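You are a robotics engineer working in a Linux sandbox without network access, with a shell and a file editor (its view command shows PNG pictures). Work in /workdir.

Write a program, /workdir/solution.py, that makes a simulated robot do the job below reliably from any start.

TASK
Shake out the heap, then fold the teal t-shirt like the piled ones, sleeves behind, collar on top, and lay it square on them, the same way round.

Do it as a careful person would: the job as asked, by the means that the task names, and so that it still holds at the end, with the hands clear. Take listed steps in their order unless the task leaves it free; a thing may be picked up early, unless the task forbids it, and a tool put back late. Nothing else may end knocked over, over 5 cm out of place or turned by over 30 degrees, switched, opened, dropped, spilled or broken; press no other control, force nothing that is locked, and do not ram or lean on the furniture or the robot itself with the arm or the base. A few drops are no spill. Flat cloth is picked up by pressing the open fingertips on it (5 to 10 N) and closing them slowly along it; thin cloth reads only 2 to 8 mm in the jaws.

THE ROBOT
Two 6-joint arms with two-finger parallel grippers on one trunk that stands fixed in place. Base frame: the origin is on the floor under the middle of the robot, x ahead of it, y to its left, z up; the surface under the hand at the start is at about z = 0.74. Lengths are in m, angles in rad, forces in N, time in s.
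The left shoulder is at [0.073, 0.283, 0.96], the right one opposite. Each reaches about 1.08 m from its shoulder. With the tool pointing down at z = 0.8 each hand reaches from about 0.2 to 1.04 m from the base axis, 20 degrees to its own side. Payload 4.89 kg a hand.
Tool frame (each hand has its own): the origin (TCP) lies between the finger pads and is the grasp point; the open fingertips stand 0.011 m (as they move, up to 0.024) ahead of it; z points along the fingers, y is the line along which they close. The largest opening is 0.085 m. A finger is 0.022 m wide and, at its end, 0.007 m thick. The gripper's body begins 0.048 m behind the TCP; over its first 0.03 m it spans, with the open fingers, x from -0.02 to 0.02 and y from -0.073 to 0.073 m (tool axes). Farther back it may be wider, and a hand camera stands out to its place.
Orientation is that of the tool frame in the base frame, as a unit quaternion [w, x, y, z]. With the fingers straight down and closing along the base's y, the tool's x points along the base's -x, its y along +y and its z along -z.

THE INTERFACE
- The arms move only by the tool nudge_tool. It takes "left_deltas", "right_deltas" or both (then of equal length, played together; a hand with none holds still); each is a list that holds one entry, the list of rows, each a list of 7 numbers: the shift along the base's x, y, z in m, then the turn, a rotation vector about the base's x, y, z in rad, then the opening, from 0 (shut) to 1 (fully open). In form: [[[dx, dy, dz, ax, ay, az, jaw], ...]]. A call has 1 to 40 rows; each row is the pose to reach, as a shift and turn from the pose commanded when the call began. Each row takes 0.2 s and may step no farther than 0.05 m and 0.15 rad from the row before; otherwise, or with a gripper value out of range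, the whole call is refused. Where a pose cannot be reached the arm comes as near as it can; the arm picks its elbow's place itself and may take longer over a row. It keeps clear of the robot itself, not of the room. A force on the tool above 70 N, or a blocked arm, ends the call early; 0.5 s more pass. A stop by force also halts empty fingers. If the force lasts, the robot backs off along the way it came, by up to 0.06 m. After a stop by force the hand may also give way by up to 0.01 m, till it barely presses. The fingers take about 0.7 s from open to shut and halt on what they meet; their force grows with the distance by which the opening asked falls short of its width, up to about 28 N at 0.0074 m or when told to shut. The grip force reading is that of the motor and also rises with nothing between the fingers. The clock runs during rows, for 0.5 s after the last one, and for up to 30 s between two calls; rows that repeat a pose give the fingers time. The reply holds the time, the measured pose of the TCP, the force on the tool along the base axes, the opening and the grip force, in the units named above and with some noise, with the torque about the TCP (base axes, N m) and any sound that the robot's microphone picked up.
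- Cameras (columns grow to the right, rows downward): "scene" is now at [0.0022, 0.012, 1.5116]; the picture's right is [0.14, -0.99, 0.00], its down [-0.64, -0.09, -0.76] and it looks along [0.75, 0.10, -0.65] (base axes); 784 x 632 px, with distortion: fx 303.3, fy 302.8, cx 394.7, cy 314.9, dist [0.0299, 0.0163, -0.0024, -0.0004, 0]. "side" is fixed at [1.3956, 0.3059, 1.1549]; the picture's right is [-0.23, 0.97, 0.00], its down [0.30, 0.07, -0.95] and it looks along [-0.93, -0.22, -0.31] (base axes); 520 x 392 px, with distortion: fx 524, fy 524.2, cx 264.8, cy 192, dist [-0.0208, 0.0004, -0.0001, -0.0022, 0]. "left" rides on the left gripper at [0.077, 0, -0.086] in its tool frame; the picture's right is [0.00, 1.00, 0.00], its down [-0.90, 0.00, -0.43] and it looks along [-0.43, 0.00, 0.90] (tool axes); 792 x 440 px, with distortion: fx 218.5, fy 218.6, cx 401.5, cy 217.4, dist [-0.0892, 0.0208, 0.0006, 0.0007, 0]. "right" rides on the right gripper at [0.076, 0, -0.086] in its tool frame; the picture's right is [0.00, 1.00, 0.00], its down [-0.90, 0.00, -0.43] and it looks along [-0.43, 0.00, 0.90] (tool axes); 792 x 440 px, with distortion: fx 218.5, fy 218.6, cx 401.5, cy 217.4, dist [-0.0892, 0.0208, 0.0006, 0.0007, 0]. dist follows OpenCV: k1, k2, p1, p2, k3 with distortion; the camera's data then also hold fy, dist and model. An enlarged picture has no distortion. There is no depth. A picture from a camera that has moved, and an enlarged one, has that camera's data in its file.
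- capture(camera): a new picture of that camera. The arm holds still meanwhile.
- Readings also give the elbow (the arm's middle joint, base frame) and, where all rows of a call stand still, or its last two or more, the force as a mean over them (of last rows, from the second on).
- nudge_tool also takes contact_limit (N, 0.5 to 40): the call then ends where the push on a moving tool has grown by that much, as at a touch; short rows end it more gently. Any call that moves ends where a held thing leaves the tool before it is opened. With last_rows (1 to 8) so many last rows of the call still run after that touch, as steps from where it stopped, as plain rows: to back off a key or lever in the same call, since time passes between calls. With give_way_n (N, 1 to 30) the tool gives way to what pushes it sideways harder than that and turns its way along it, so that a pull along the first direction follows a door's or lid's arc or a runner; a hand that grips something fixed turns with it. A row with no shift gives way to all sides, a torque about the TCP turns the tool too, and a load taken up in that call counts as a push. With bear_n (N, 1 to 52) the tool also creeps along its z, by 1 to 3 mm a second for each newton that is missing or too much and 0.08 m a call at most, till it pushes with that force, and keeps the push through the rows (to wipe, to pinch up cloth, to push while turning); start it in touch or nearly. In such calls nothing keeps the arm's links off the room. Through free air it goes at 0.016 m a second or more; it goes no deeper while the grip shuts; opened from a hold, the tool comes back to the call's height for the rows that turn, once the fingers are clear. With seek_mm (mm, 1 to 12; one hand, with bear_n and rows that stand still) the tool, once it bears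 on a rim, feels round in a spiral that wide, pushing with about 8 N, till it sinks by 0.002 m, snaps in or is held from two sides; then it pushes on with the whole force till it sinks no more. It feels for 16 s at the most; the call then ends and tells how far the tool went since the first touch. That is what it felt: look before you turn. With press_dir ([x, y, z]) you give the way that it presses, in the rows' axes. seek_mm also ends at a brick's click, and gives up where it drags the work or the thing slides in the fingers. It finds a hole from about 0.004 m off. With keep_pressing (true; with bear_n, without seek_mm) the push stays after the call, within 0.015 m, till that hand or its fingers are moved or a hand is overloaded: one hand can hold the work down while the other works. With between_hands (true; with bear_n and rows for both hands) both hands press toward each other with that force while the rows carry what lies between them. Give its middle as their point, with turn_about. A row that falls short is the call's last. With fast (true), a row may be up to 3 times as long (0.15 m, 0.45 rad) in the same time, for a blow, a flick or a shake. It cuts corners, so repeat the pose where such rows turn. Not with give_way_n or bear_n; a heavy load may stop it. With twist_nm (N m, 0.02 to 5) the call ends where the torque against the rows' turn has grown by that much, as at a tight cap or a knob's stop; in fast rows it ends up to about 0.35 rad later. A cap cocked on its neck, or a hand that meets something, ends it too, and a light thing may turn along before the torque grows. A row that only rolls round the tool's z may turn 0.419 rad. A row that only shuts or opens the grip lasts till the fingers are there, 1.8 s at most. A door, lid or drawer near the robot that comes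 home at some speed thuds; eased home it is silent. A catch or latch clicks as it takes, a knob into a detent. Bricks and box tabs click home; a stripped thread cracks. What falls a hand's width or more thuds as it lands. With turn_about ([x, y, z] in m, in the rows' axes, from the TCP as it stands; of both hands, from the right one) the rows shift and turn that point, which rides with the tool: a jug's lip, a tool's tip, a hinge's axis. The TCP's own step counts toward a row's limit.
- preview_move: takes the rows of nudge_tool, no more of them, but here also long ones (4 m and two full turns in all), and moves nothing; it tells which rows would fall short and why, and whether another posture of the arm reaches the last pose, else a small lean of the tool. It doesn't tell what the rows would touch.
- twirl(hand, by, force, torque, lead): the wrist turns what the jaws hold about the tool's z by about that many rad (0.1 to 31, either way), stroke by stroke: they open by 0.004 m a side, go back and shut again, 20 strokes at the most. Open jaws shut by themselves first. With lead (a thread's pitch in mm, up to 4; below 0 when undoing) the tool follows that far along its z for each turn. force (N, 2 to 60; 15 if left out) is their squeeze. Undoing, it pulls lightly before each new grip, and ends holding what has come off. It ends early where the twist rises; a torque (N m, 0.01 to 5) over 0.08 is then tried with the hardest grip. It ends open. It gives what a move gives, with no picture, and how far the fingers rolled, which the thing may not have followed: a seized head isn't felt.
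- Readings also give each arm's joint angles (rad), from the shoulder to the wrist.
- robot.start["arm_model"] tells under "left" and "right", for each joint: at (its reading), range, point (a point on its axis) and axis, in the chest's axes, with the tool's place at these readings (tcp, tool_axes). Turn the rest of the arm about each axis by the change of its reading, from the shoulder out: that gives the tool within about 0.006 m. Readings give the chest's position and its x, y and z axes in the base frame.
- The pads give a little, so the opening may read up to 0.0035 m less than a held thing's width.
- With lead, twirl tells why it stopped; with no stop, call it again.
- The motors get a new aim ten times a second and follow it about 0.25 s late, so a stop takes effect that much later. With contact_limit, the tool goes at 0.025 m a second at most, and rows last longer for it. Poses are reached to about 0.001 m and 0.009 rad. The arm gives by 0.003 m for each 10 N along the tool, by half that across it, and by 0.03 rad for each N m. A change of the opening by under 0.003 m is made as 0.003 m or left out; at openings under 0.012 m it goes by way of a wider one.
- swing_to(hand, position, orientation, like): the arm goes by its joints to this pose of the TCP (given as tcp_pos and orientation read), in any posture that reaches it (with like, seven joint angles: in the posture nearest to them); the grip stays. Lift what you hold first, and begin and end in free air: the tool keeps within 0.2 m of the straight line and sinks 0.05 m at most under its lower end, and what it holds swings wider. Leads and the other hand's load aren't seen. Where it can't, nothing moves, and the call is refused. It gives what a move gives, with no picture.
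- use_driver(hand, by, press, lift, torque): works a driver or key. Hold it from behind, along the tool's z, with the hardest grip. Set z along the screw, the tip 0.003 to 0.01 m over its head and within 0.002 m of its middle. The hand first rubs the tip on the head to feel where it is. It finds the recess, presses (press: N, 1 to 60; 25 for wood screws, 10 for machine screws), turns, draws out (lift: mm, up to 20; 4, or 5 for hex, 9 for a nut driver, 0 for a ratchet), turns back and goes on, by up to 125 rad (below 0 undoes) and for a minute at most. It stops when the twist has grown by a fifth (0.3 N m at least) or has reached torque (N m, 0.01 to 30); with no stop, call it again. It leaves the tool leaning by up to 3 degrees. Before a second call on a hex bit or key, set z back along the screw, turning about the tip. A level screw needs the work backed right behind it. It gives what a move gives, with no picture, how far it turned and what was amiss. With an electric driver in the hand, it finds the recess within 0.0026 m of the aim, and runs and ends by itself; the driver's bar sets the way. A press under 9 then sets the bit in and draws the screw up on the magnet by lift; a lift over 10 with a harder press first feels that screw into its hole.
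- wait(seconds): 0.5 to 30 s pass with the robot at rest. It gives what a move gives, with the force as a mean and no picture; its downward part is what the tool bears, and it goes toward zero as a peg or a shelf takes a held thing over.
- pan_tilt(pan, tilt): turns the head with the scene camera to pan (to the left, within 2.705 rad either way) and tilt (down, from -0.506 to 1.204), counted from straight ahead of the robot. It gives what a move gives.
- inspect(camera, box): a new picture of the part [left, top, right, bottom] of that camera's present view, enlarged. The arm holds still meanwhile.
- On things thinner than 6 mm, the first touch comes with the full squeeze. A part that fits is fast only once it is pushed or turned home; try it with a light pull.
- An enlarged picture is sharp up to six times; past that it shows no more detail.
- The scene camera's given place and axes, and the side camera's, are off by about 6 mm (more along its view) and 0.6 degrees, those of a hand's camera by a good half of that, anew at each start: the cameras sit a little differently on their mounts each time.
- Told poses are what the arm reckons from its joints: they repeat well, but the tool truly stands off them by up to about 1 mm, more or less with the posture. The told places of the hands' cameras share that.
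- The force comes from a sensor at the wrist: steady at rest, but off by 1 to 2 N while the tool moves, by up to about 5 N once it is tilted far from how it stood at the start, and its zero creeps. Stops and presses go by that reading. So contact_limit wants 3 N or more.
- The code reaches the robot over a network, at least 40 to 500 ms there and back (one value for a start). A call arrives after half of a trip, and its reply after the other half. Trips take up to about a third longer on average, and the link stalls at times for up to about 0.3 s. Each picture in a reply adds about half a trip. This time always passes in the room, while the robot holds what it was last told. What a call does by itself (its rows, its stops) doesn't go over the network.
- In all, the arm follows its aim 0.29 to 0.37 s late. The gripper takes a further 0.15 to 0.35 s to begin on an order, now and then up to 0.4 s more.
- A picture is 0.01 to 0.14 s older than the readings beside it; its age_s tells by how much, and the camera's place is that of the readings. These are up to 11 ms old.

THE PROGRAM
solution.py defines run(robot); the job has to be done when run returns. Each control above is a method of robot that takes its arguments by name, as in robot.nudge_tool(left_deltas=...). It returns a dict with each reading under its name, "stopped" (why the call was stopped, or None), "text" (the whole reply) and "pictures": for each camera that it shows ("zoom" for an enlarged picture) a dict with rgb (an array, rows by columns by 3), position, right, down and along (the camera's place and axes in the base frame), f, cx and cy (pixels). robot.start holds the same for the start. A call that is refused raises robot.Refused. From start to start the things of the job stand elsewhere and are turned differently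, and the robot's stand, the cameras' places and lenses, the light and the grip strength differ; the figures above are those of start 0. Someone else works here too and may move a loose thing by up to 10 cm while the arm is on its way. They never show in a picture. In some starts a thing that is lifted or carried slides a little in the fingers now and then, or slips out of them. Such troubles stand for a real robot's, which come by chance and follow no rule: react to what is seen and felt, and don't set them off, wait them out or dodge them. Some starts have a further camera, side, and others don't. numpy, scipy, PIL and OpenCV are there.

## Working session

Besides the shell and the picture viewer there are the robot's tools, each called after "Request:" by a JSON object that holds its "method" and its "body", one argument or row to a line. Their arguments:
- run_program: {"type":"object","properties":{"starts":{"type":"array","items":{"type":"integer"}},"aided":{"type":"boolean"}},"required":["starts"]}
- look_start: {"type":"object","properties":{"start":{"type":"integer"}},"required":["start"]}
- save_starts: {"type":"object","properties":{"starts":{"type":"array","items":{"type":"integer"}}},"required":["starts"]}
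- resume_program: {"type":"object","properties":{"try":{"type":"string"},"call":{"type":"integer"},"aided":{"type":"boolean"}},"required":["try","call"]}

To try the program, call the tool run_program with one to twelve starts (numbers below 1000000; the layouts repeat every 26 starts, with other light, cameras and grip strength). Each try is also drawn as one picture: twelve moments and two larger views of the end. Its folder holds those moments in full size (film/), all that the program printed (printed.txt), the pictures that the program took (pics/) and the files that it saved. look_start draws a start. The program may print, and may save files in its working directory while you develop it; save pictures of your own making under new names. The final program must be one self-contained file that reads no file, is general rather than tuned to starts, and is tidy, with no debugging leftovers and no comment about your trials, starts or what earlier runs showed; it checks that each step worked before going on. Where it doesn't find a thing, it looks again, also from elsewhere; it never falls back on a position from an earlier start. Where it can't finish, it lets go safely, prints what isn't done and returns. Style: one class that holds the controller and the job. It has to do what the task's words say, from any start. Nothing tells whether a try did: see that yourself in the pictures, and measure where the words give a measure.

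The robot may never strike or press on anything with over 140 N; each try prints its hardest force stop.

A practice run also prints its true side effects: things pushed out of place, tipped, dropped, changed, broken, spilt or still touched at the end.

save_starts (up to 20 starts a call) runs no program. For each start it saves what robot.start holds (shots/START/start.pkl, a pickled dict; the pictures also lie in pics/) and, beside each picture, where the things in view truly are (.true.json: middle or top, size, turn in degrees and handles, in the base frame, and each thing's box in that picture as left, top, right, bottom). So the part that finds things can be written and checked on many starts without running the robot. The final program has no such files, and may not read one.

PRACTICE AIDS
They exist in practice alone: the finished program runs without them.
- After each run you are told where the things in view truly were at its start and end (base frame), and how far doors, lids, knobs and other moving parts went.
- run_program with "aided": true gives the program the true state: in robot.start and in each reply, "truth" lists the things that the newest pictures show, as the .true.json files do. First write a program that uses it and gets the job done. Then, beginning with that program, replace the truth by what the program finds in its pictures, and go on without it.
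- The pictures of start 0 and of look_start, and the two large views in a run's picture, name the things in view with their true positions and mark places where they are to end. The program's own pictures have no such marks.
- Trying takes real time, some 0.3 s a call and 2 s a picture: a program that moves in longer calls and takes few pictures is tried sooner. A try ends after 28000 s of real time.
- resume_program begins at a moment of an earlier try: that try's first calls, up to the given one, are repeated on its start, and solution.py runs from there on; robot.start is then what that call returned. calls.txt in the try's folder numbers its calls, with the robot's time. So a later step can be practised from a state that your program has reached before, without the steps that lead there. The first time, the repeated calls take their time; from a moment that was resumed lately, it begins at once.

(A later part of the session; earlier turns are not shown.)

```bash
cd /workdir; sed -n 420,760p dev/core.py
```

```text
            if min(self.clearance({hand: pose, OTHER[hand]: p}) for p in poses) > 0.12:
                break
        return pose

    def look(self, spot, hands=HANDS, apart=0.15, height=0.4):
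        """Brings the free hands over a spot and takes pictures with their cameras and the head's."""
        side = across(unit(spot))
        for more in np.arange(0, 0.5, 0.03):
            poses = {h: self.lookout(h, spot + side * SIDE[h] * (apart + more), height) for h in hands}
            if self.clearance(poses) > 0.05:
                break
        self.move(*self.transit(poses))
        self.pictures = {camera: self.photo(camera) for camera in (*hands, "scene")}

    # ----------------------------------------------------------- table and pile

    def find_table(self, picture, things):
        """Grows a rectangle from the things on the table out to where the wood ends; maps the free wood."""
        colours, seen = self.from_above(picture, self.table_z)
        gap = self.distance_from(things)
        seen &= gap > 0.015
        tone = np.log(cv2.GaussianBlur(colours, (0, 0), 0.8) + 8)
        wood = np.median(tone[seen & (gap < 0.1)], axis=0)
        grey = tone.mean(-1)
        tint = np.abs(tone[..., 0] - tone[..., 1] - wood[0] + wood[1])
        near = self.morph(seen & (gap < 0.3), cv2.MORPH_ERODE, 7) & (np.abs(cv2.blur(grey, (9, 9)) - wood.mean()) < 0.4)
        slope = (cv2.Sobel(grey, cv2.CV_32F, 0, 1) + 1j * cv2.Sobel(grey, cv2.CV_32F, 1, 0))[near]
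        axes = axes_at(np.angle(np.sum(np.minimum(np.abs(slope), 0.5) ** 2 * np.exp(4j * np.angle(slope)))) / 4)
        middle = self.cells[things].mean(0) @ axes.T
        limits = np.array([middle - 0.15, middle + 0.15]).T
        other = (tint > 0.1) | (np.abs(grey - wood.mean()) > 0.55)
        for axis, end in [(0, 0), (0, 1), (1, 0), (1, 1)] * 3:
            out = middle[axis] + (2 * end - 1) * np.arange(0.0, 1.3, 0.005)
            along = np.linspace(limits[1 - axis, 0] + 0.02, limits[1 - axis, 1] - 0.02, 60)
            spots = out[:, None, None] * axes[axis] + along[None, :, None] * axes[1 - axis]
            inside = ((self.to_cell(spots) >= 0) & (self.to_cell(spots) < GRID)).all(-1)
            known = self.sample(seen, spots) & inside
            known = known[4:] & known[:-4]
            level = self.sample(grey, spots)
            change = (np.abs(level[4:] - level[:-4]) > 0.13) | self.sample(other, spots)[4:]
            edge = ((change & known).sum(1) > 0.6 * known.sum(1)) & (known.sum(1) >= 8)
            edge = ndimage.minimum_filter1d(edge, 3, origin=-1) | ~inside[4:].any(1)
            limits[axis, end] = out[np.argmax(edge) + 3] if edge.any() else out[-1]
        local = self.cells @ axes.T
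        self.table = np.minimum(local - limits[:, 0], limits[:, 1] - local).min(-1)
        self.clutter = self.morph(seen & (gap > 0.06) & (self.table > 0.02) & (tint > 0.2), cv2.MORPH_OPEN, 7)

    def box_of(self, mask, motif):
        """The rectangle round a folded shirt: its middle, width, length and the direction of its collar."""
        (y, x), _, degrees = cv2.minAreaRect((self.rim(mask)[:, ::-1] * 1000).astype(np.float32))
        mark = self.cells[motif].mean(0)
        away = np.array([x, y]) / 1000 - mark
        turn = angle_of(away) + wrap(-np.radians(degrees) - angle_of(away), np.pi / 2)
        local = self.cells[mask] @ axes_at(turn).T
        low, high = np.percentile(local, [2, 98], axis=0)
        length, width = (high - low) / 0.96
        return dict(middle=(low + high) / 2 @ axes_at(turn), width=width, length=length, turn=turn, mark=mark,
                    filled=mask.sum() * CELL ** 2 / (width * length))

    def find_pile(self, z, near=None, within=True):
        """The well-filled teal rectangle with a print on it, on the level z."""
        teal, red = self.chart(z)
        boxes = []
        for blob in self.blobs(teal & within, 0.02):
            hull = self.hull(blob)
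            motif = self.print_in(self.morph(hull, cv2.MORPH_ERODE, 5), teal, red)
            if motif.sum() * CELL ** 2 > 0.002:
                boxes.append(self.box_of(blob | motif | self.morph(motif, cv2.MORPH_DILATE, 7) & hull, motif))
        boxes = [b for b in boxes if b["filled"] > 0.88 and 0.75 < b["width"] / b["length"] < 1.15 and b["length"] < 0.33
                 and (near is None or norm(b["middle"] - near) < 0.16)]
        return dict(max(boxes, key=lambda b: b["filled"]), z=z) if boxes else None

    def level_of(self, middle, low, high):
        """The height at which the two hands' cameras agree best on the print near a place."""
        window = norm(self.cells - middle) < 0.12

        def mismatch(z):
            views = [self.from_above(self.pictures[h], z) for h in HANDS]
            both = window & views[0][1] & views[1][1]
            return -np.corrcoef(*(colours[both, 0] for colours, _ in views))[0, 1] if both.sum() > 500 else 1.0

        return optimize.minimize_scalar(mismatch, bounds=(low, high), method="bounded", options=dict(xatol=0.001)).x

    def feel_top(self, xy, guess):
        """The height of the pile, by a light touch."""
        hand = min(HANDS, key=lambda h: norm(xy - self.arms[h]["base"][:2]))
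        above = self.aim(hand, xy, guess - self.table_z + 0.05, jaw=0.0)
        self.move(*self.transit({hand: self.raised(above, 0.1), OTHER[hand]: self.aside(OTHER[hand], above)}), ({hand: above}, 0.3))
        self.move(({hand: self.raised(above, -0.05)}, 0.012), contact_limit=3.0)
        top = self.pose(hand)[2] - 0.023
        self.move(({hand: self.raised(above, 0.12)}, 0.5))
        return top

    def outline_of(self, box, margin=0.0):
        corners = np.array([[1, 1], [1, -1], [-1, -1], [-1, 1]]) * (np.array([box["length"], box["width"]]) / 2 + margin)
        return box["middle"] + corners @ axes_at(box["turn"])

    def set_pile(self, pile):
        if self.pile is None or norm(pile["middle"] - self.pile["middle"]) > 0.01:
            self.known_sites = {}
        self.pile = pile
        self.off_pile = self.signed_distance(self.fill(self.outline_of(pile)))
        self.room = np.minimum(np.minimum(self.table, self.off_pile), self.distance_from(self.clutter) - 0.05)

    def measure_pile(self, near, top=None):
        """Looks closely at the pile; feels for its height if that is not known."""
        for apart in (0.13, 0.2, 0.28):
            self.look(near, apart=apart, height=0.17 + apart)
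            top = top or self.feel_top(near, self.level_of(near, self.table_z + 0.01, self.table_z + 0.12))
            pile = self.find_pile(top - 0.01, near)
            if pile:
                return self.set_pile(dict(pile, top=top))
            touched = self.pile and self.find_pile(top - 0.01, near, self.off_pile < 0.01)
            if touched and norm(touched["mark"] - self.pile["mark"]) < 0.012:
                return None
        raise RuntimeError("the pile is not in sight")

    def track_pile(self):
        """Follows the pile if the newest pictures show that it was moved."""
        pile = self.find_pile(self.pile["top"] - 0.01, self.pile["middle"])
        if pile and norm(pile["middle"] - self.pile["middle"]) > 0.03:
            self.set_pile(dict(self.pile, middle=pile["middle"], turn=pile["turn"], mark=pile["mark"]))

    def teal_things(self, picture, near, within):
        colours, seen = self.from_above(picture, self.table_z)
        teal = self.is_teal(colours) & seen & (norm(self.cells - near) < within)
        return np.any([np.zeros(GRID, bool), *self.blobs(teal, 0.006)[:2]], axis=0)

    def survey(self):
        """Finds the table, the pile and the heap, turning the head and looking again if need be."""
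        for pan in (None, 0.0, -0.6, 0.6):
            if pan is not None:
                self.call("pan_tilt", pan=pan, tilt=0.8)
            things = self.teal_things(self.photo("scene"), (0, 0), 1.3)
            if not things.any():
                continue
            self.spot = self.cells[things].mean(0)
            self.look(self.spot, apart=0.2 if pan is None else 0.12 + 0.3 * abs(pan))
            things |= self.teal_things(self.pictures["scene"], self.spot, 0.45)
            pile = self.find_pile(self.table_z + 0.035)
            if pile:
                self.find_table(self.pictures["scene"], things)
                self.measure_pile(pile["middle"])
                heap = things & (self.off_pile > 0.05)
                if heap.any():
                    self.spot = self.cells[heap].mean(0)
                return
        raise RuntimeError("the pile is not in sight")

    # ----------------------------------------------------------------- the shirt

    def find_shirt(self):
        """The shirt on the table and its print, from the newest pictures."""
        teal, red = self.chart(self.table_z + 0.004)
        teal &= (self.table > 0.004) & (self.off_pile > 0.015) & ~self.clutter
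        parts = self.blobs(self.morph(teal, cv2.MORPH_CLOSE, 25), 0.006)
        if not parts:
            return None
        motif = self.print_in(parts[0], teal, red)
        mask = self.blobs(self.morph(parts[0] & teal | motif, cv2.MORPH_CLOSE, 5), 0)[0]
        self.spot = self.cells[mask].mean(0)
        return mask, motif & mask

    def locate(self):
        """Looks for the shirt where it should be, then over the rest of the table."""
        for spot in (self.spot, *(0.65 * heading(a) for a in (0.0, 0.6, -0.6))):
            self.look(spot)
            self.track_pile()
            shirt = self.find_shirt()
            if shirt and norm(self.spot - spot) > 0.15:
                self.look(self.spot)
                shirt = self.find_shirt()
            if shirt:
                return shirt
        return None

    def off_pattern(self, local):
        """How far points, given in the shirt's own axes, lie outside its flat outline."""
        at = np.moveaxis(local / CELL + np.array(GRID) // 2, -1, 0)
        return ndimage.map_coordinates(self.pattern, at, order=1, mode="nearest")

    def fit(self, mask, motif):
        """Lays the flat outline over the shirt so that it covers it and explains most of its rim."""
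        def some(points, count):
            return points[np.linspace(0, len(points) - 1, min(count, len(points))).astype(int)]

        printed = motif.sum() * CELL ** 2 > 0.0006
        rim, body = some(self.rim(mask), 120), some(self.cells[mask], 60)
        marks = some(self.cells[motif], 20 * printed)
        points = np.vstack([rim, body, marks])

        def misfit(places, blur):
            places = np.atleast_2d(places)
            d = points - places[:, None, :2]
            cos, sin = heading(places[:, 2:])
            local = np.stack([d[..., 0] * cos + d[..., 1] * sin, d[..., 1] * cos - d[..., 0] * sin], -1) + MIDDLE
            off = self.off_pattern(local[:, :len(rim) + len(body)])
            cost = np.clip(off / 0.03, 0, 1).mean(1) - np.exp(-0.5 * (off[:, :len(rim)] / blur) ** 2).mean(1)
            if printed:
                cost += 0.3 * np.clip(norm(local[:, -len(marks):] - PRINT) / 0.06 - 1, 0, 1).mean(1)
            return cost

        shifts = np.arange(-0.12, 0.121, 0.03)
        places = np.stack(np.meshgrid(shifts, shifts, np.arange(0, 2 * np.pi, np.pi / 18)), -1).reshape(-1, 3)
        places[:, :2] += body.mean(0)
        steps = np.vstack([np.zeros(3), np.diag([0.015, 0.015, 0.08])])

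        def refine(place, blur):
            return optimize.minimize(lambda p: misfit(p, blur)[0], place, method="Nelder-Mead",
                                     options=dict(initial_simplex=place + steps, xatol=1e-3, fatol=1e-3))

        best = min((refine(p, 0.012) for p in places[np.argsort(misfit(places, 0.022))[:8]]), key=lambda r: r.fun)
        best = refine(best.x, 0.007)
        axes = axes_at(best.x[2])
        origin = best.x[:2] - MIDDLE @ axes
        from_chest = (self.cells[motif] - origin) @ axes.T - PRINT
        on_chest = from_chest[norm(from_chest) < 0.085]
        off = self.off_pattern((rim - origin) @ axes.T)
        return dict(origin=origin, axes=axes, explained=(np.abs(off) < 0.015).mean(), outside=(off > 0.025).mean(),
                    open=mask[self.fill(origin + OUTLINE @ axes)].mean(), body=mask[self.fill(origin + BODY @ axes)].mean(),
                    front=len(on_chest) * CELL ** 2 > 0.0005,
                    print_aside=on_chest[:, 0].mean() if len(on_chest) * CELL ** 2 > 0.0066 else None)

    def corner_grip(self, mask, corner, depth=0.022):
        """Where to pinch the cloth at a point of its rim, and the direction in which to close the fingers."""
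        points = self.cells[mask]
        inward = unit(points[norm(points - corner) < 0.06].mean(0) - corner)
        return corner + depth * inward, angle_of(inward) + np.pi / 2

    def edge_grip(self, mask, fit, x, top):
        """A grip just inside the shirt's top or bottom edge, at x from its middle, if that edge lies where it should."""
        outward = 1 if top else -1
        edge = np.interp(abs(x), *HALF_OUTLINE[:6].T) if top else HEM[1]
        steps = np.arange(-0.07, 0.05, 0.001)
        line = fit["origin"] + np.c_[np.full(len(steps), x), edge + outward * steps] @ fit["axes"]
        end = np.argmin(self.sample(mask, line))
        if abs(steps[end]) > 0.025:
            return None
        return line[end - 17], angle_of(fit["axes"][0]), np.array([x if fit["front"] else -x, edge - outward * 0.015])

    def cloth_share(self, mask, xy, radius):
        i, j = np.round(self.to_cell(xy)).astype(int)
        window = np.s_[max(i - 25, 0):i + 26, max(j - 25, 0):j + 26]
        return mask[window][norm(self.cells[window] - xy) < radius].mean()

    def likeness(self, rim, fit, point, found, radius):
        """How much of the flat shirt's edge round one of its points is matched by the rim round where it was found."""
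        edge = self.rim(self.fill(fit["origin"] + OUTLINE @ fit["axes"])) - (fit["origin"] + point @ fit["axes"])
        return (norm(edge[norm(edge) < radius][:, None] + found - rim).min(1) < 0.012).mean()

    def free_corners(self, mask, fit, within):
        """The sleeve tips and hem corners that stand out of the rim, with their likeness to the flat shirt's."""
        rim = self.rim(mask)
        found = {}
        for kind, place, outward in (("sleeve", SLEEVE, (1, 0.1)), ("hem", HEM, (0.7, -0.7))):
            for side in (1, -1):
                expected = fit["origin"] + place * [side, 1] @ fit["axes"]
                near = rim[norm(rim - expected) < within + 0.02]
                if len(near):
                    corner = near[np.argmax(near @ (np.multiply(outward, [side, 1]) @ fit["axes"]))]
                    if norm(corner - expected) < within and self.cloth_share(mask, corner, 0.04) < 0.42:
                        found[kind, side] = corner, self.likeness(rim, fit, place * [side, 1], corner, 0.1)
        return found

    def off_crease(self, xy):
        """How far a point is from the line along which the hands last held the shirt; a fold may run there."""
        if self.crease is None:
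            return 0.15
        return abs((xy - self.crease[0]) @ across(unit(self.crease[1] - self.crease[0])))

    def as_strip(self, mask, motif):
        """The measures of the shirt if it lies print up with both sides folded under."""
        if motif.sum() * CELL ** 2 < 0.003:
            return None
        along = np.linalg.eigh(np.cov(self.cells[mask].T))[1][:, 1]
        mark = self.cells[motif].mean(0)
        along *= np.sign((mark - self.cells[mask].mean(0)) @ along)
        axes = np.array([along, across(along)])
        local = (self.rim(mask) - mark) @ axes.T
        hem, collar = np.percentile(local[:, 0], [3, 99])
        if not (0.36 < collar - hem < 0.52 and 0.1 < collar < 0.23):
            return None
        edges, ragged = {}, {}
        for side in (1, -1):
            edge = local[(local[:, 1] * side > 0.03) & (local[:, 0] > hem + 0.025) & (local[:, 0] < collar - 0.055)]
            if len(edge) < 50:
                return None
            edges[side] = np.polyfit(*edge.T, 1)
            ragged[side] = np.abs(edge[:, 1] - np.polyval(edges[side], edge[:, 0])).max()
        widths = np.polyval(edges[1] - edges[-1], [collar - 0.04, hem + 0.02])
        if widths.mean() > 0.29:
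            return None
        return dict(mark=mark, axes=axes, collar=collar, hem=hem, edges=edges, widths=widths, ragged=ragged,
                    offset=-np.polyval(edges[1] + edges[-1], 0) / 2)

    def wrinkles(self, region, z):
        """How much the shading of the teal cloth varies over short distances in a region."""
        ripples = []
        for hand in HANDS:
            colours, seen = self.from_above(self.pictures[hand], z)
            cloth = self.morph(seen & self.is_teal(colours), cv2.MORPH_ERODE, 5)
            layers = np.dstack([np.log(colours[..., 1] + 5) * cloth, cloth])
            fine, coarse = (cv2.GaussianBlur(layers, (0, 0), blur)[self.morph(cloth, cv2.MORPH_ERODE, 3) & region] for blur in (0.8, 4))
            ripples += list(fine[:, 0] / fine[:, 1] - coarse[:, 0] / coarse[:, 1])
        return np.std(ripples) if ripples else np.inf

    def on_pile(self, strip):
        """How the shirt lies on the pile; None if it does not lie there with its print up.

        Along and across the pile: the shift of its middle, and how far it juts over each of the two edges.
        """
        pile, axes = self.pile, axes_at(self.pile["turn"])
        self.look(pile["middle"], apart=0.13, height=0.3)
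        stacks = [b for b in self.blobs(self.morph(self.chart(pile["top"] + 0.008)[0], cv2.MORPH_OPEN, 5), 0.01)
                  if (b & (self.off_pile < 0)).any()]
        if not stacks:
            return None
        motif = self.print_in(self.morph(self.hull(stacks[0]), cv2.MORPH_ERODE, 5), *self.chart(pile["top"] + 0.02))
        if motif.sum() * CELL ** 2 < 0.004:
            return None
        rim, body = ((p - pile["middle"]) @ axes.T for p in (self.rim(stacks[0]), self.cells[stacks[0]]))
        ends = np.array([rim.max(0), -rim.min(0)])
        low, high = np.percentile(body, [2, 98], axis=0)
        marks = (self.cells[motif] - pile["middle"]) @ axes.T
        mark = marks.mean(0)
        neck = 3 * marks[marks[:, 0] > mark[0] + 0.025, 1].mean() - 2 * mark[1]
        return dict(shift=mark + [strip["collar"] - TOP_HALF / 2, -strip["offset"]],
                    jut=ends - np.array([pile["length"], pile["width"]]) / 2 - PILE_RIM,
                    sticking_out=(ends - np.array([high, -low]) - 0.02 * (high - low)).max(),
                    aside=np.array([mark[1], neck]) - (low[1] + high[1]) / 2, neck=np.array([mark[0] + strip["collar"], neck]),
                    wrinkles=self.wrinkles((self.off_pile < -0.025) & ((self.cells - pile["middle"]) @ axes[0] > -0.02), pile["top"] + 0.02))

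    # ------------------------------------------------------------------ pinching

    def pinch_pose(self, hand, xy, closing, jaw, slack, level=0.0, turn=0.0, lean=(0, 0)):
        """The cost and pose for both fingertips on the cloth round xy, closing about along a direction."""
        ahead = self.bearing(hand, xy)
        options = [(np.inf, None)]
        for twist in sorted(np.linspace(-slack, slack, 2 * int(slack / 0.15) + 1), key=abs):
            yaw = ahead - turn / 2 + wrap(closing + twist - np.pi / 2 - ahead + turn / 2, np.pi)
            fingers = xy + np.outer([-1, 0, 1], across(heading(yaw))) * 0.055 * jaw
```

```bash
cd /workdir; sed -n 760,1090p dev/core.py
```

```text
            fingers = xy + np.outer([-1, 0, 1], across(heading(yaw))) * 0.055 * jaw
            if level < 0.02 and self.sample(self.off_pile, fingers).min() < 0.025:
                continue
            outward = heading(yaw) * np.sign(np.cos(yaw - ahead))
            for tilt in np.arange(outward @ lean, min(0.56, options[-1][0] - 0.3 * abs(twist)), 0.05):
                height = level + (0.024 - 0.013 * jaw ** 2.4) * np.cos(tilt) + 0.011 * abs(np.sin(tilt))
                pose = np.array([*(xy - outward * 0.012 * tilt), self.table_z + height, yaw, *(outward * tilt), jaw])
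                if min(self.spare(hand, self.raised(pose, by)) for by in (0, 0.07)) > 0:
                    options.append((0.3 * abs(twist) + tilt, pose))
                    break
        return options[-1]

    def pinch(self, poses):
        """Presses the open fingertips on the cloth and closes them slowly along it; an empty other hand makes way."""
        def at(height):
            return {h: self.raised(p, height) for h, p in poses.items()}

        idle = {h: self.aside(h, *poses.values()) for h in HANDS if h not in poses and not self.holds(h)}
        self.move(*self.transit({**at(0.08), **idle}), (at(0.02), 0.3), (at(0.003), 0.1))
        here = {h: self.pose(h) for h in poses}
        rows = int(2 + 7 * max(p[6] for p in poses.values()))
        legs = [(here, 0.1, 2)]
        for k in range(1, rows + 3):
            sway, share = 0.001 * (k % 2), max(0, 1 - k / rows)
            legs.append(({h: np.r_[p[:2] + sway * heading(p[3]), p[2:6], p[6] * share] for h, p in here.items()}, 0.1))
        self.move(*legs, bear_n=7.0)

    def rim_pose(self, hand, mask, place, level=0.0, depth=0.022, jaw=CORNER_JAW):
        return self.pinch_pose(hand, *self.corner_grip(mask, place, depth), jaw, 1.5, level)[1]

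    def pinch_rim(self, hand, mask, place, level=0.0):
        """Pinches the cloth just inside its rim; if it is missed, again farther in and with wider jaws.

        Every second new beginning pinches farther in at once, where the fingers meet the top layer alone.
        """
        first = 0.042 if self.restarts and self.restarts % 2 == 0 else 0.022
        for depth, jaw in ((first, CORNER_JAW), (0.034, 0.5), (0.046, 0.7)):
            pose = self.rim_pose(hand, mask, place, level, depth, jaw)
            if pose is not None:
                self.pinch({hand: pose})
                if self.holds(hand, FIRM):
                    return
        self.check_grip([hand])

    def holds(self, hand, least=0.0007):
        return self.jaw[hand] < 0.01 and self.state[hand + "_grip_width"] > least

    def check_grip(self, hands):
        for hand in hands:
            if not self.holds(hand):
                raise RuntimeError(f"the {hand} hand holds no cloth")

    def release(self, poses, jaw=0.4):
        """Legs that open the hands and draw them back along the fingers."""
        opened = {h: self.raised(p, 0.004 + 0.04 * jaw * np.sin(norm(p[4:6])), jaw) for h, p in poses.items()}
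        eased = {h: self.raised(p, 0.004) for h, p in opened.items()}
        back = {h: p - np.r_[0.045 * (self.rotation(p).apply(UP) - 0.5 * UP), 0, 0, 0, 0] for h, p in eased.items()}
        return [(opened, 0.1, 2), (eased, 0.1, 2), (back, 0.25)]

    def drop(self, hand):
        pose = self.pose(hand)
        self.move(*self.release({hand: pose}, 0.9), ({hand: self.raised(pose, 0.13, 0.9)}, 0.5))

    def put_down(self, lifting, laying, spot):
        """Plays legs that lift the cloth and legs that lay it round a spot, checking that it comes along, and lets go."""
        for legs in (lifting, laying):
            self.move(*legs)
            self.check_grip(HANDS)
        self.spot, self.crease = spot, [pose[:2] for pose in laying[-1][0].values()]
        self.move(*self.release(laying[-1][0]))

    def carry(self, poses, *way):
        self.pinch(poses)
        self.check_grip(HANDS)
        self.put_down(*way)

    def let_go(self):
        """Lowers what the hands hold, opens them and takes them out of the way, as far as each of these goes."""
        lowered = {h: self.raised(self.pose(h), min(self.table_z + 0.12 - self.pose(h)[2], 0)) for h in HANDS if self.holds(h)}
        homes = {h: self.lookout(h, self.arms[h]["base"][:2] + [0.5, 0], 0.35) for h in HANDS}
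        if lowered:
            with suppress(*self.troubles):
                self.move((lowered, 0.3))
        with suppress(*self.troubles):
            self.move(*self.release({h: self.pose(h) for h in HANDS}))
        with suppress(*self.troubles):
            self.move(*self.transit(homes))
        for hand, home in homes.items():
            with suppress(*self.troubles):
                self.call("swing_to", hand=hand, position=home[:3].tolist(),
                          orientation=np.roll(self.rotation(home).as_quat(), 1).tolist(),
                          like=list(self.robot.start[hand + "_joint angles"]))

    # ------------------------------------------------------------------ carrying

    def sites(self, cloth, reaches, holds=(), over=(), favoured=0.0, widest=60):
        """Places and directions, with their least margins; first those with most room for the cloth and reach for the hands.

        All points are given ahead and to the left of that place: the cloth's outline; each hand's points with
        the reach allowed, first the one where it comes down; holds that are to follow, each a reach and pairs
        of grips (left, right) of which one will do; and points that must be well over the table.
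        """
        edges = zip(np.asarray(cloth), np.roll(cloth, 1, 0))
        cloth = np.vstack([np.linspace(a, b, 1 + int(norm(b - a) / 0.04), endpoint=False) for a, b in edges])
        cloth = np.vstack([cloth, (cloth[::4] + cloth.mean(0)) / 2, cloth.mean(0)])
        places = self.cells[60:400:6, 80:820:6].reshape(-1, 2)
        places = places[(self.sample(self.room, places) > -0.02) & (norm(places) < 1.05), None]

        def margins(hand, points, allowed):
            spots = places + points
            radius = norm(spots - self.arms[hand]["base"][:2])
            return np.hstack([allowed - radius, radius - 0.32, spots[..., 0] - 0.3])

        found = []
        for turn in np.radians(np.arange(-widest, widest + 1, 10)):
            axes = axes_at(turn)
            room, reach = [self.sample(self.room, places + cloth @ axes)], []
            room += [self.sample(self.table, places + np.asarray(point) @ axes) - 0.12 for point in over]
            for hand, points in reaches.items():
                points = np.asarray(points)
                room.append(self.sample(self.off_pile, places + points[0, :2] @ axes) - 0.04)
                reach.append(margins(hand, points[:, :2] @ axes, points[:, 2]))
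            askew = 0.015 * abs(turn - favoured)
            for allowed, pairs in holds:
                askew += 0.015 * wrap(angle_of(across(pairs[0][0] - pairs[0][1])) + turn, np.pi) ** 2
                best = np.full(len(places), -1.0)
                for pair in pairs @ axes:
                    if unit(pair[0] - pair[1])[1] > -0.25:
                        free = np.minimum(self.sample(self.off_pile, places + pair) - 0.02, self.sample(self.table, places + pair))
                        best = np.maximum(best, np.hstack([2 * free, *(margins(h, p, allowed) for h, p in zip(HANDS, pair))]).min(1))
                reach.append(best[:, None])
            room, reach = np.hstack(room), np.hstack(reach)
            least = np.minimum(room.min(1), reach.min(1))
            score = least.clip(None, 0.07) + 0.1 * room.clip(None, 0.15).mean(1) + 0.3 * reach.clip(None, 0.2).mean(1) - askew
            for _ in range(5):
                k = score.argmax()
                found.append((score[k], places[k, 0], turn, least[k]))
                score[norm(places[:, 0] - places[k, 0]) < 0.04] = -np.inf
        return [site[1:] for site in sorted(found, key=lambda site: -site[0])[:50]]

    def plan_hold(self, grips, jaw, slack=0.0, level=0.0, line=None, gap=0.01):
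        """The ways for both hands to pinch two grips (place, closing direction, point of the shirt), with their costs."""
        options = []
        for order in (grips, grips[::-1]):
            grip = dict(zip(HANDS, order))
            between = grip["left"][0] - grip["right"][0]
            held = {h: np.asarray(grip[h][2]) for h in HANDS}
            start = wrap(angle_of(between) - np.pi / 2)
            end = line(held) - np.pi / 2 if line else 0.0
            if max(abs(start), abs(end)) > 1.9:
                continue
            splay = SPLAY * (norm(between) < 0.25) * unit(between)
            swivel = {h: self.bearing(h, self.pile["middle"]) - self.bearing(h, grip[h][0]) if line else 0.0 for h in HANDS}
            found = {h: self.pinch_pose(h, *grip[h][:2], jaw, slack, level, end - start - swivel[h], -SIDE[h] * splay) for h in HANDS}
            cost = sum(f[0] for f in found.values()) + abs(start) + abs(end) + 0.7 * (self.as_held(held, MIDDLE)[0] < 0)
            poses = {h: f[1] for h, f in found.items()}
            if np.isfinite(cost):
                clearance = min(self.clearance({h: self.raised(p, by) for h, p in poses.items()}) for by in (0, 0.08))
                if clearance > gap:
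                    options.append((cost - 20 * min(clearance, 0.05), poses, held))
        return options

    @staticmethod
    def cheapest(options):
        return min(options, key=lambda o: o[0])[1:] if options else None

    @staticmethod
    def as_held(held, points):
        """Points of the shirt, print up, as ahead of and left of the middle between the hands that hold it."""
        left = unit(held["left"] - held["right"])
        return (np.asarray(points) - (held["left"] + held["right"]) / 2) @ np.array([-across(left), left]).T

    def hang_of(self, held):
        """Whether a shirt held by one side comes to lie ahead of the hands (1) or behind them, and the hand at its collar."""
        return np.sign(self.as_held(held, MIDDLE)[0]), max(HANDS, key=lambda h: held[h][1])

    def take_both(self, poses):
        """Notes how the two hands hold the cloth: their span, and their yaws from the line between them."""
        left, right = poses["left"], poses["right"]
        line = np.pi / 2 + wrap(angle_of(left - right) - np.pi / 2)
        self.span = norm((left - right)[:2])
        self.twist = {"left": left[3] - line, "right": right[3] - line}
        return (left + right)[:2] / 2, line

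    def stretch(self, held):
        """Widens the span by what creases may have hidden, so that the cloth hangs taut."""
        self.span += 0.005 + np.clip(norm(held["left"] - held["right"]) - self.span, 0, 0.02)

    def pair(self, middle, height, line, rise=0.0):
        """Poses that hold the cloth taut at a height, the line from the right hand to the left at an angle."""
        splay = SPLAY * (self.span < 0.25)
        half = np.sqrt(self.span ** 2 - rise ** 2) / 2
        return {h: self.aim(h, middle + SIDE[h] * half * heading(line), height + SIDE[h] * rise / 2,
                            self.twist[h] + line, -SIDE[h] * splay * heading(line), 0.0) for h in HANDS}

    def lift_both(self, poses, middle, height, line, speed=0.45, first=0.1):
        """Legs that lift the cloth and turn it on the way to a place."""
        start, turn = self.take_both(poses)
        legs = [(self.pair(start, first, turn), 0.25)]
        count = 1 + int(abs(line - turn) / 0.3)
        for share in np.arange(1, count + 1) / count:
            legs.append((self.pair(start + share * (middle - start), first + share * (height - first), turn + share * (line - turn)), speed))
        return legs

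    def farthest(self, poses_at, most, gap):
        """The greatest distance, up to the most, whose poses both hands can take with a gap between the arms."""
        for distance in np.arange(most, 0, -0.015):
            poses = poses_at(distance)
            if all(p[0] > 0.3 and self.spare(h, p) > 0.004 for h, p in poses.items()) and self.clearance(poses) > gap:
                return distance
        return 0

    def can_play(self, legs, poses, gap=0.012):
        """Whether both hands, from these poses on, reach all goals of the legs and keep clear of each other till they have let go."""
        return (all(self.spare(h, p) > -0.012 for leg in legs for h, p in leg[0].items())
                and self.gap_on([*legs, *self.release(legs[-1][0])], poses) > gap)

    def shake(self, poses, times, depth=0.09):
        return [({h: self.raised(p, -depth) for h, p in poses.items()}, 0.7), (poses, 0.7)] * times

    # --------------------------------------------------------------- shaking out

    def grab_heap(self, mask):
        """Takes a fold from the top of the heap; each new attempt reaches deeper."""
        xy = self.cells[np.unravel_index(self.distance_from(~mask).argmax(), GRID)]
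        hand = min(HANDS, key=lambda h: max(norm(xy - self.arms[h]["base"][:2]), 0.95))
        pose = self.aim(hand, xy, 0.06 - 0.015 * self.grabs, jaw=1.0)
        self.grabs += 1
        self.move(*self.transit({hand: self.raised(pose, 0.13), OTHER[hand]: self.aside(OTHER[hand], pose)}), ({hand: pose}, 0.3),
                  ({hand: self.raised(pose, -0.006, 0)}, 0.1, 3), ({hand: self.raised(pose, 0, 0)}, 0.1, 3))
        self.check_grip([hand])
        return hand

    def restart(self, mask, corners):
        """Unfolds the shirt anew from a tip that stands out of its rim far from the last crease, by choice a sleeve."""
        self.restarts += 1
        rim = self.rim(mask)[::4]
        shares = np.array([self.cloth_share(mask, p, 0.05) for p in rim])
        tips = shares == ndimage.minimum_filter1d(shares, 13, mode="wrap")
        places = [(10 * max(share - 0.27, 0) - 10 * self.off_crease(p), p) for p, share in zip(rim[tips], shares[tips])]
        places += [(-5 * likeness, p) for (kind, _), (p, likeness) in corners.items() if kind == "sleeve"]
        self.unfold_from(mask, places + [(5 + 10 * norm(p - self.spot), p) for p in rim[::4]])

    def unfold_from(self, mask, places, level=0.0, length=0.55):
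        """Unfolds the shirt from the cheapest of some places on its rim (cost, place) that a hand can reach."""
        options = [(cost + norm(place - self.arms[hand]["base"][:2]) + self.chance.random(), hand, place)
                   for cost, place in places for hand in HANDS]
        for _, hand, place in sorted(options, key=lambda option: option[0]):
            if self.rim_pose(hand, mask, place, level) is not None:
                self.pinch_rim(hand, mask, place, level)
                return self.unfold(hand, length)
        raise RuntimeError("the shirt is out of reach")

    def draw_out(self, hand, length):
        """Shakes the shirt from one hand, draws it out along the table and pinches its far end; gives the hands that hold it.

        The first hand keeps its hold only if the two grips are far enough apart to be opposite corners.
        The length is what hangs from the grip: over 0.5 m from a corner, less from anywhere else.
        """
        other, sign = OTHER[hand], SIDE[hand]
        place, turn, _ = self.sites([(-0.04, 0), (0.04, 0), (0.11, -sign * length), (-0.11, -sign * length)],
                                    {hand: [(0, 0, 1.0), (0, -sign * (length + 0.04), 0.99)],
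                                     other: [(0, -sign * t, 0.93) for t in (length, 0.4, 0.25)]},
                                    over=[(0, -sign * (length + 0.04))])[0]
        back = -sign * across(heading(turn))
        pose = self.pose(hand)
        height = max(pose[2] - self.table_z, 0.12 + 0.25 * (self.sample(self.off_pile, pose) < 0))
        lifted = self.aim(hand, pose[:2], height, pose[3], pose[4:6])
        top = self.aim(hand, place + back * (length + 0.04), length + 0.05)
        self.move(({hand: lifted, other: self.aside(other, pose, top)}, 0.5), ({hand: top}, 0.5),
                  *self.shake({hand: top}, 2), ({}, 0.5),
                  ({hand: self.aim(hand, place + back * 0.13, 0.11)}, 0.45), ({hand: self.aim(hand, place, 0.04)}, 0.3))
        self.check_grip([hand])
        self.look(place + back * (length - 0.1), [other], apart=0.0)
        shirt = self.find_shirt()
        if not shirt:
            raise RuntimeError("the shirt is not in sight")
        points = self.cells[shirt[0]]
        end = points[np.argmax(norm(points - place))]
        taker = hand if self.rim_pose(other, shirt[0], end) is None else other
        opposite = taker == other and length > 0.5 and norm(end - place) > 0.47
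        if not opposite:
            self.drop(hand)
        self.pinch_rim(taker, shirt[0], end)
        return HANDS if opposite else [taker]

    def open_diagonal(self):
        """Shakes the shirt by two opposite corners and lays it down, its free sleeve toward the robot."""
        poses = {h: self.pose(h) for h in HANDS}
        half = norm(poses["left"][:2] - poses["right"][:2]) / 2
        place, turn, _ = self.sites([(0, half), (-0.35, 0.17), (-0.35, -0.17), (0, -half)],
                                    {h: [(0, SIDE[h] * half, 1.0), (-0.3, SIDE[h] * half, 1.03), (-0.3, -SIDE[h] * 0.13, 0.98)]
                                     for h in HANDS})[0]
        ahead, line = heading(turn), turn + np.pi / 2
        legs = self.lift_both(poses, place - 0.36 * ahead, 0.42, line)
        self.span += 0.012
        top = self.pair(place - 0.36 * ahead, 0.45, line)
        self.put_down([*legs, (top, 0.3), *self.shake(top, 3)],
                      [(self.pair(place - 0.1 * ahead, 0.1, line), 0.4), (self.pair(place, 0.035, line), 0.25)], place - 0.14 * ahead)

    def unfold(self, hand, length=0.55):
        """Passes the shirt from hand to hand by its far end until they hold opposite corners, and lays it open."""
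        self.stage, self.spreads, self.crease = "open", 0, None
        for _ in range(4):
            hands = self.draw_out(hand, length)
            if len(hands) == 2:
                return self.open_diagonal()
            hand, length = hands[0], 0.55
        self.drop(hand)

    def spread(self, *plan):
        self.stage, self.spreads = "open", self.spreads + 1
        self.carry(*plan)

    def spread_grips(self, mask, fit, corners):
        """The grips at the roots of the sleeves and at the hem's corners, each with the doubt that it lies flat there."""
        grips = {}
        for side in (1, -1):
            shoulder = next(filter(None, (self.edge_grip(mask, fit, side * x, True) for x in SLEEVE_ROOTS)), None)
            if shoulder:
                point = np.array([side * abs(shoulder[2][0]), shoulder[2][1]])
                grips["shoulder", side] = shoulder, 1 - self.likeness(self.rim(mask), fit, point, shoulder[0], 0.08)
            if ("hem", side) in corners:
                corner, likeness = corners["hem", side]
                grips["hem", side] = (*self.corner_grip(mask, corner), HEM_GRIP * [side if fit["front"] else -side, 1]), 1 - likeness
        return {key: (grip, doubt + 0.6 * (self.off_crease(grip[0]) < 0.05)) for key, (grip, doubt) in grips.items()}

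    def plan_spread(self, mask, fit, corners):
        """Pinches on both shoulders, on both corners of the hem or on one of each, where the cloth lies flattest.

        A shirt that lies print down is best opened first and turned over afterwards. It is never turned over
```

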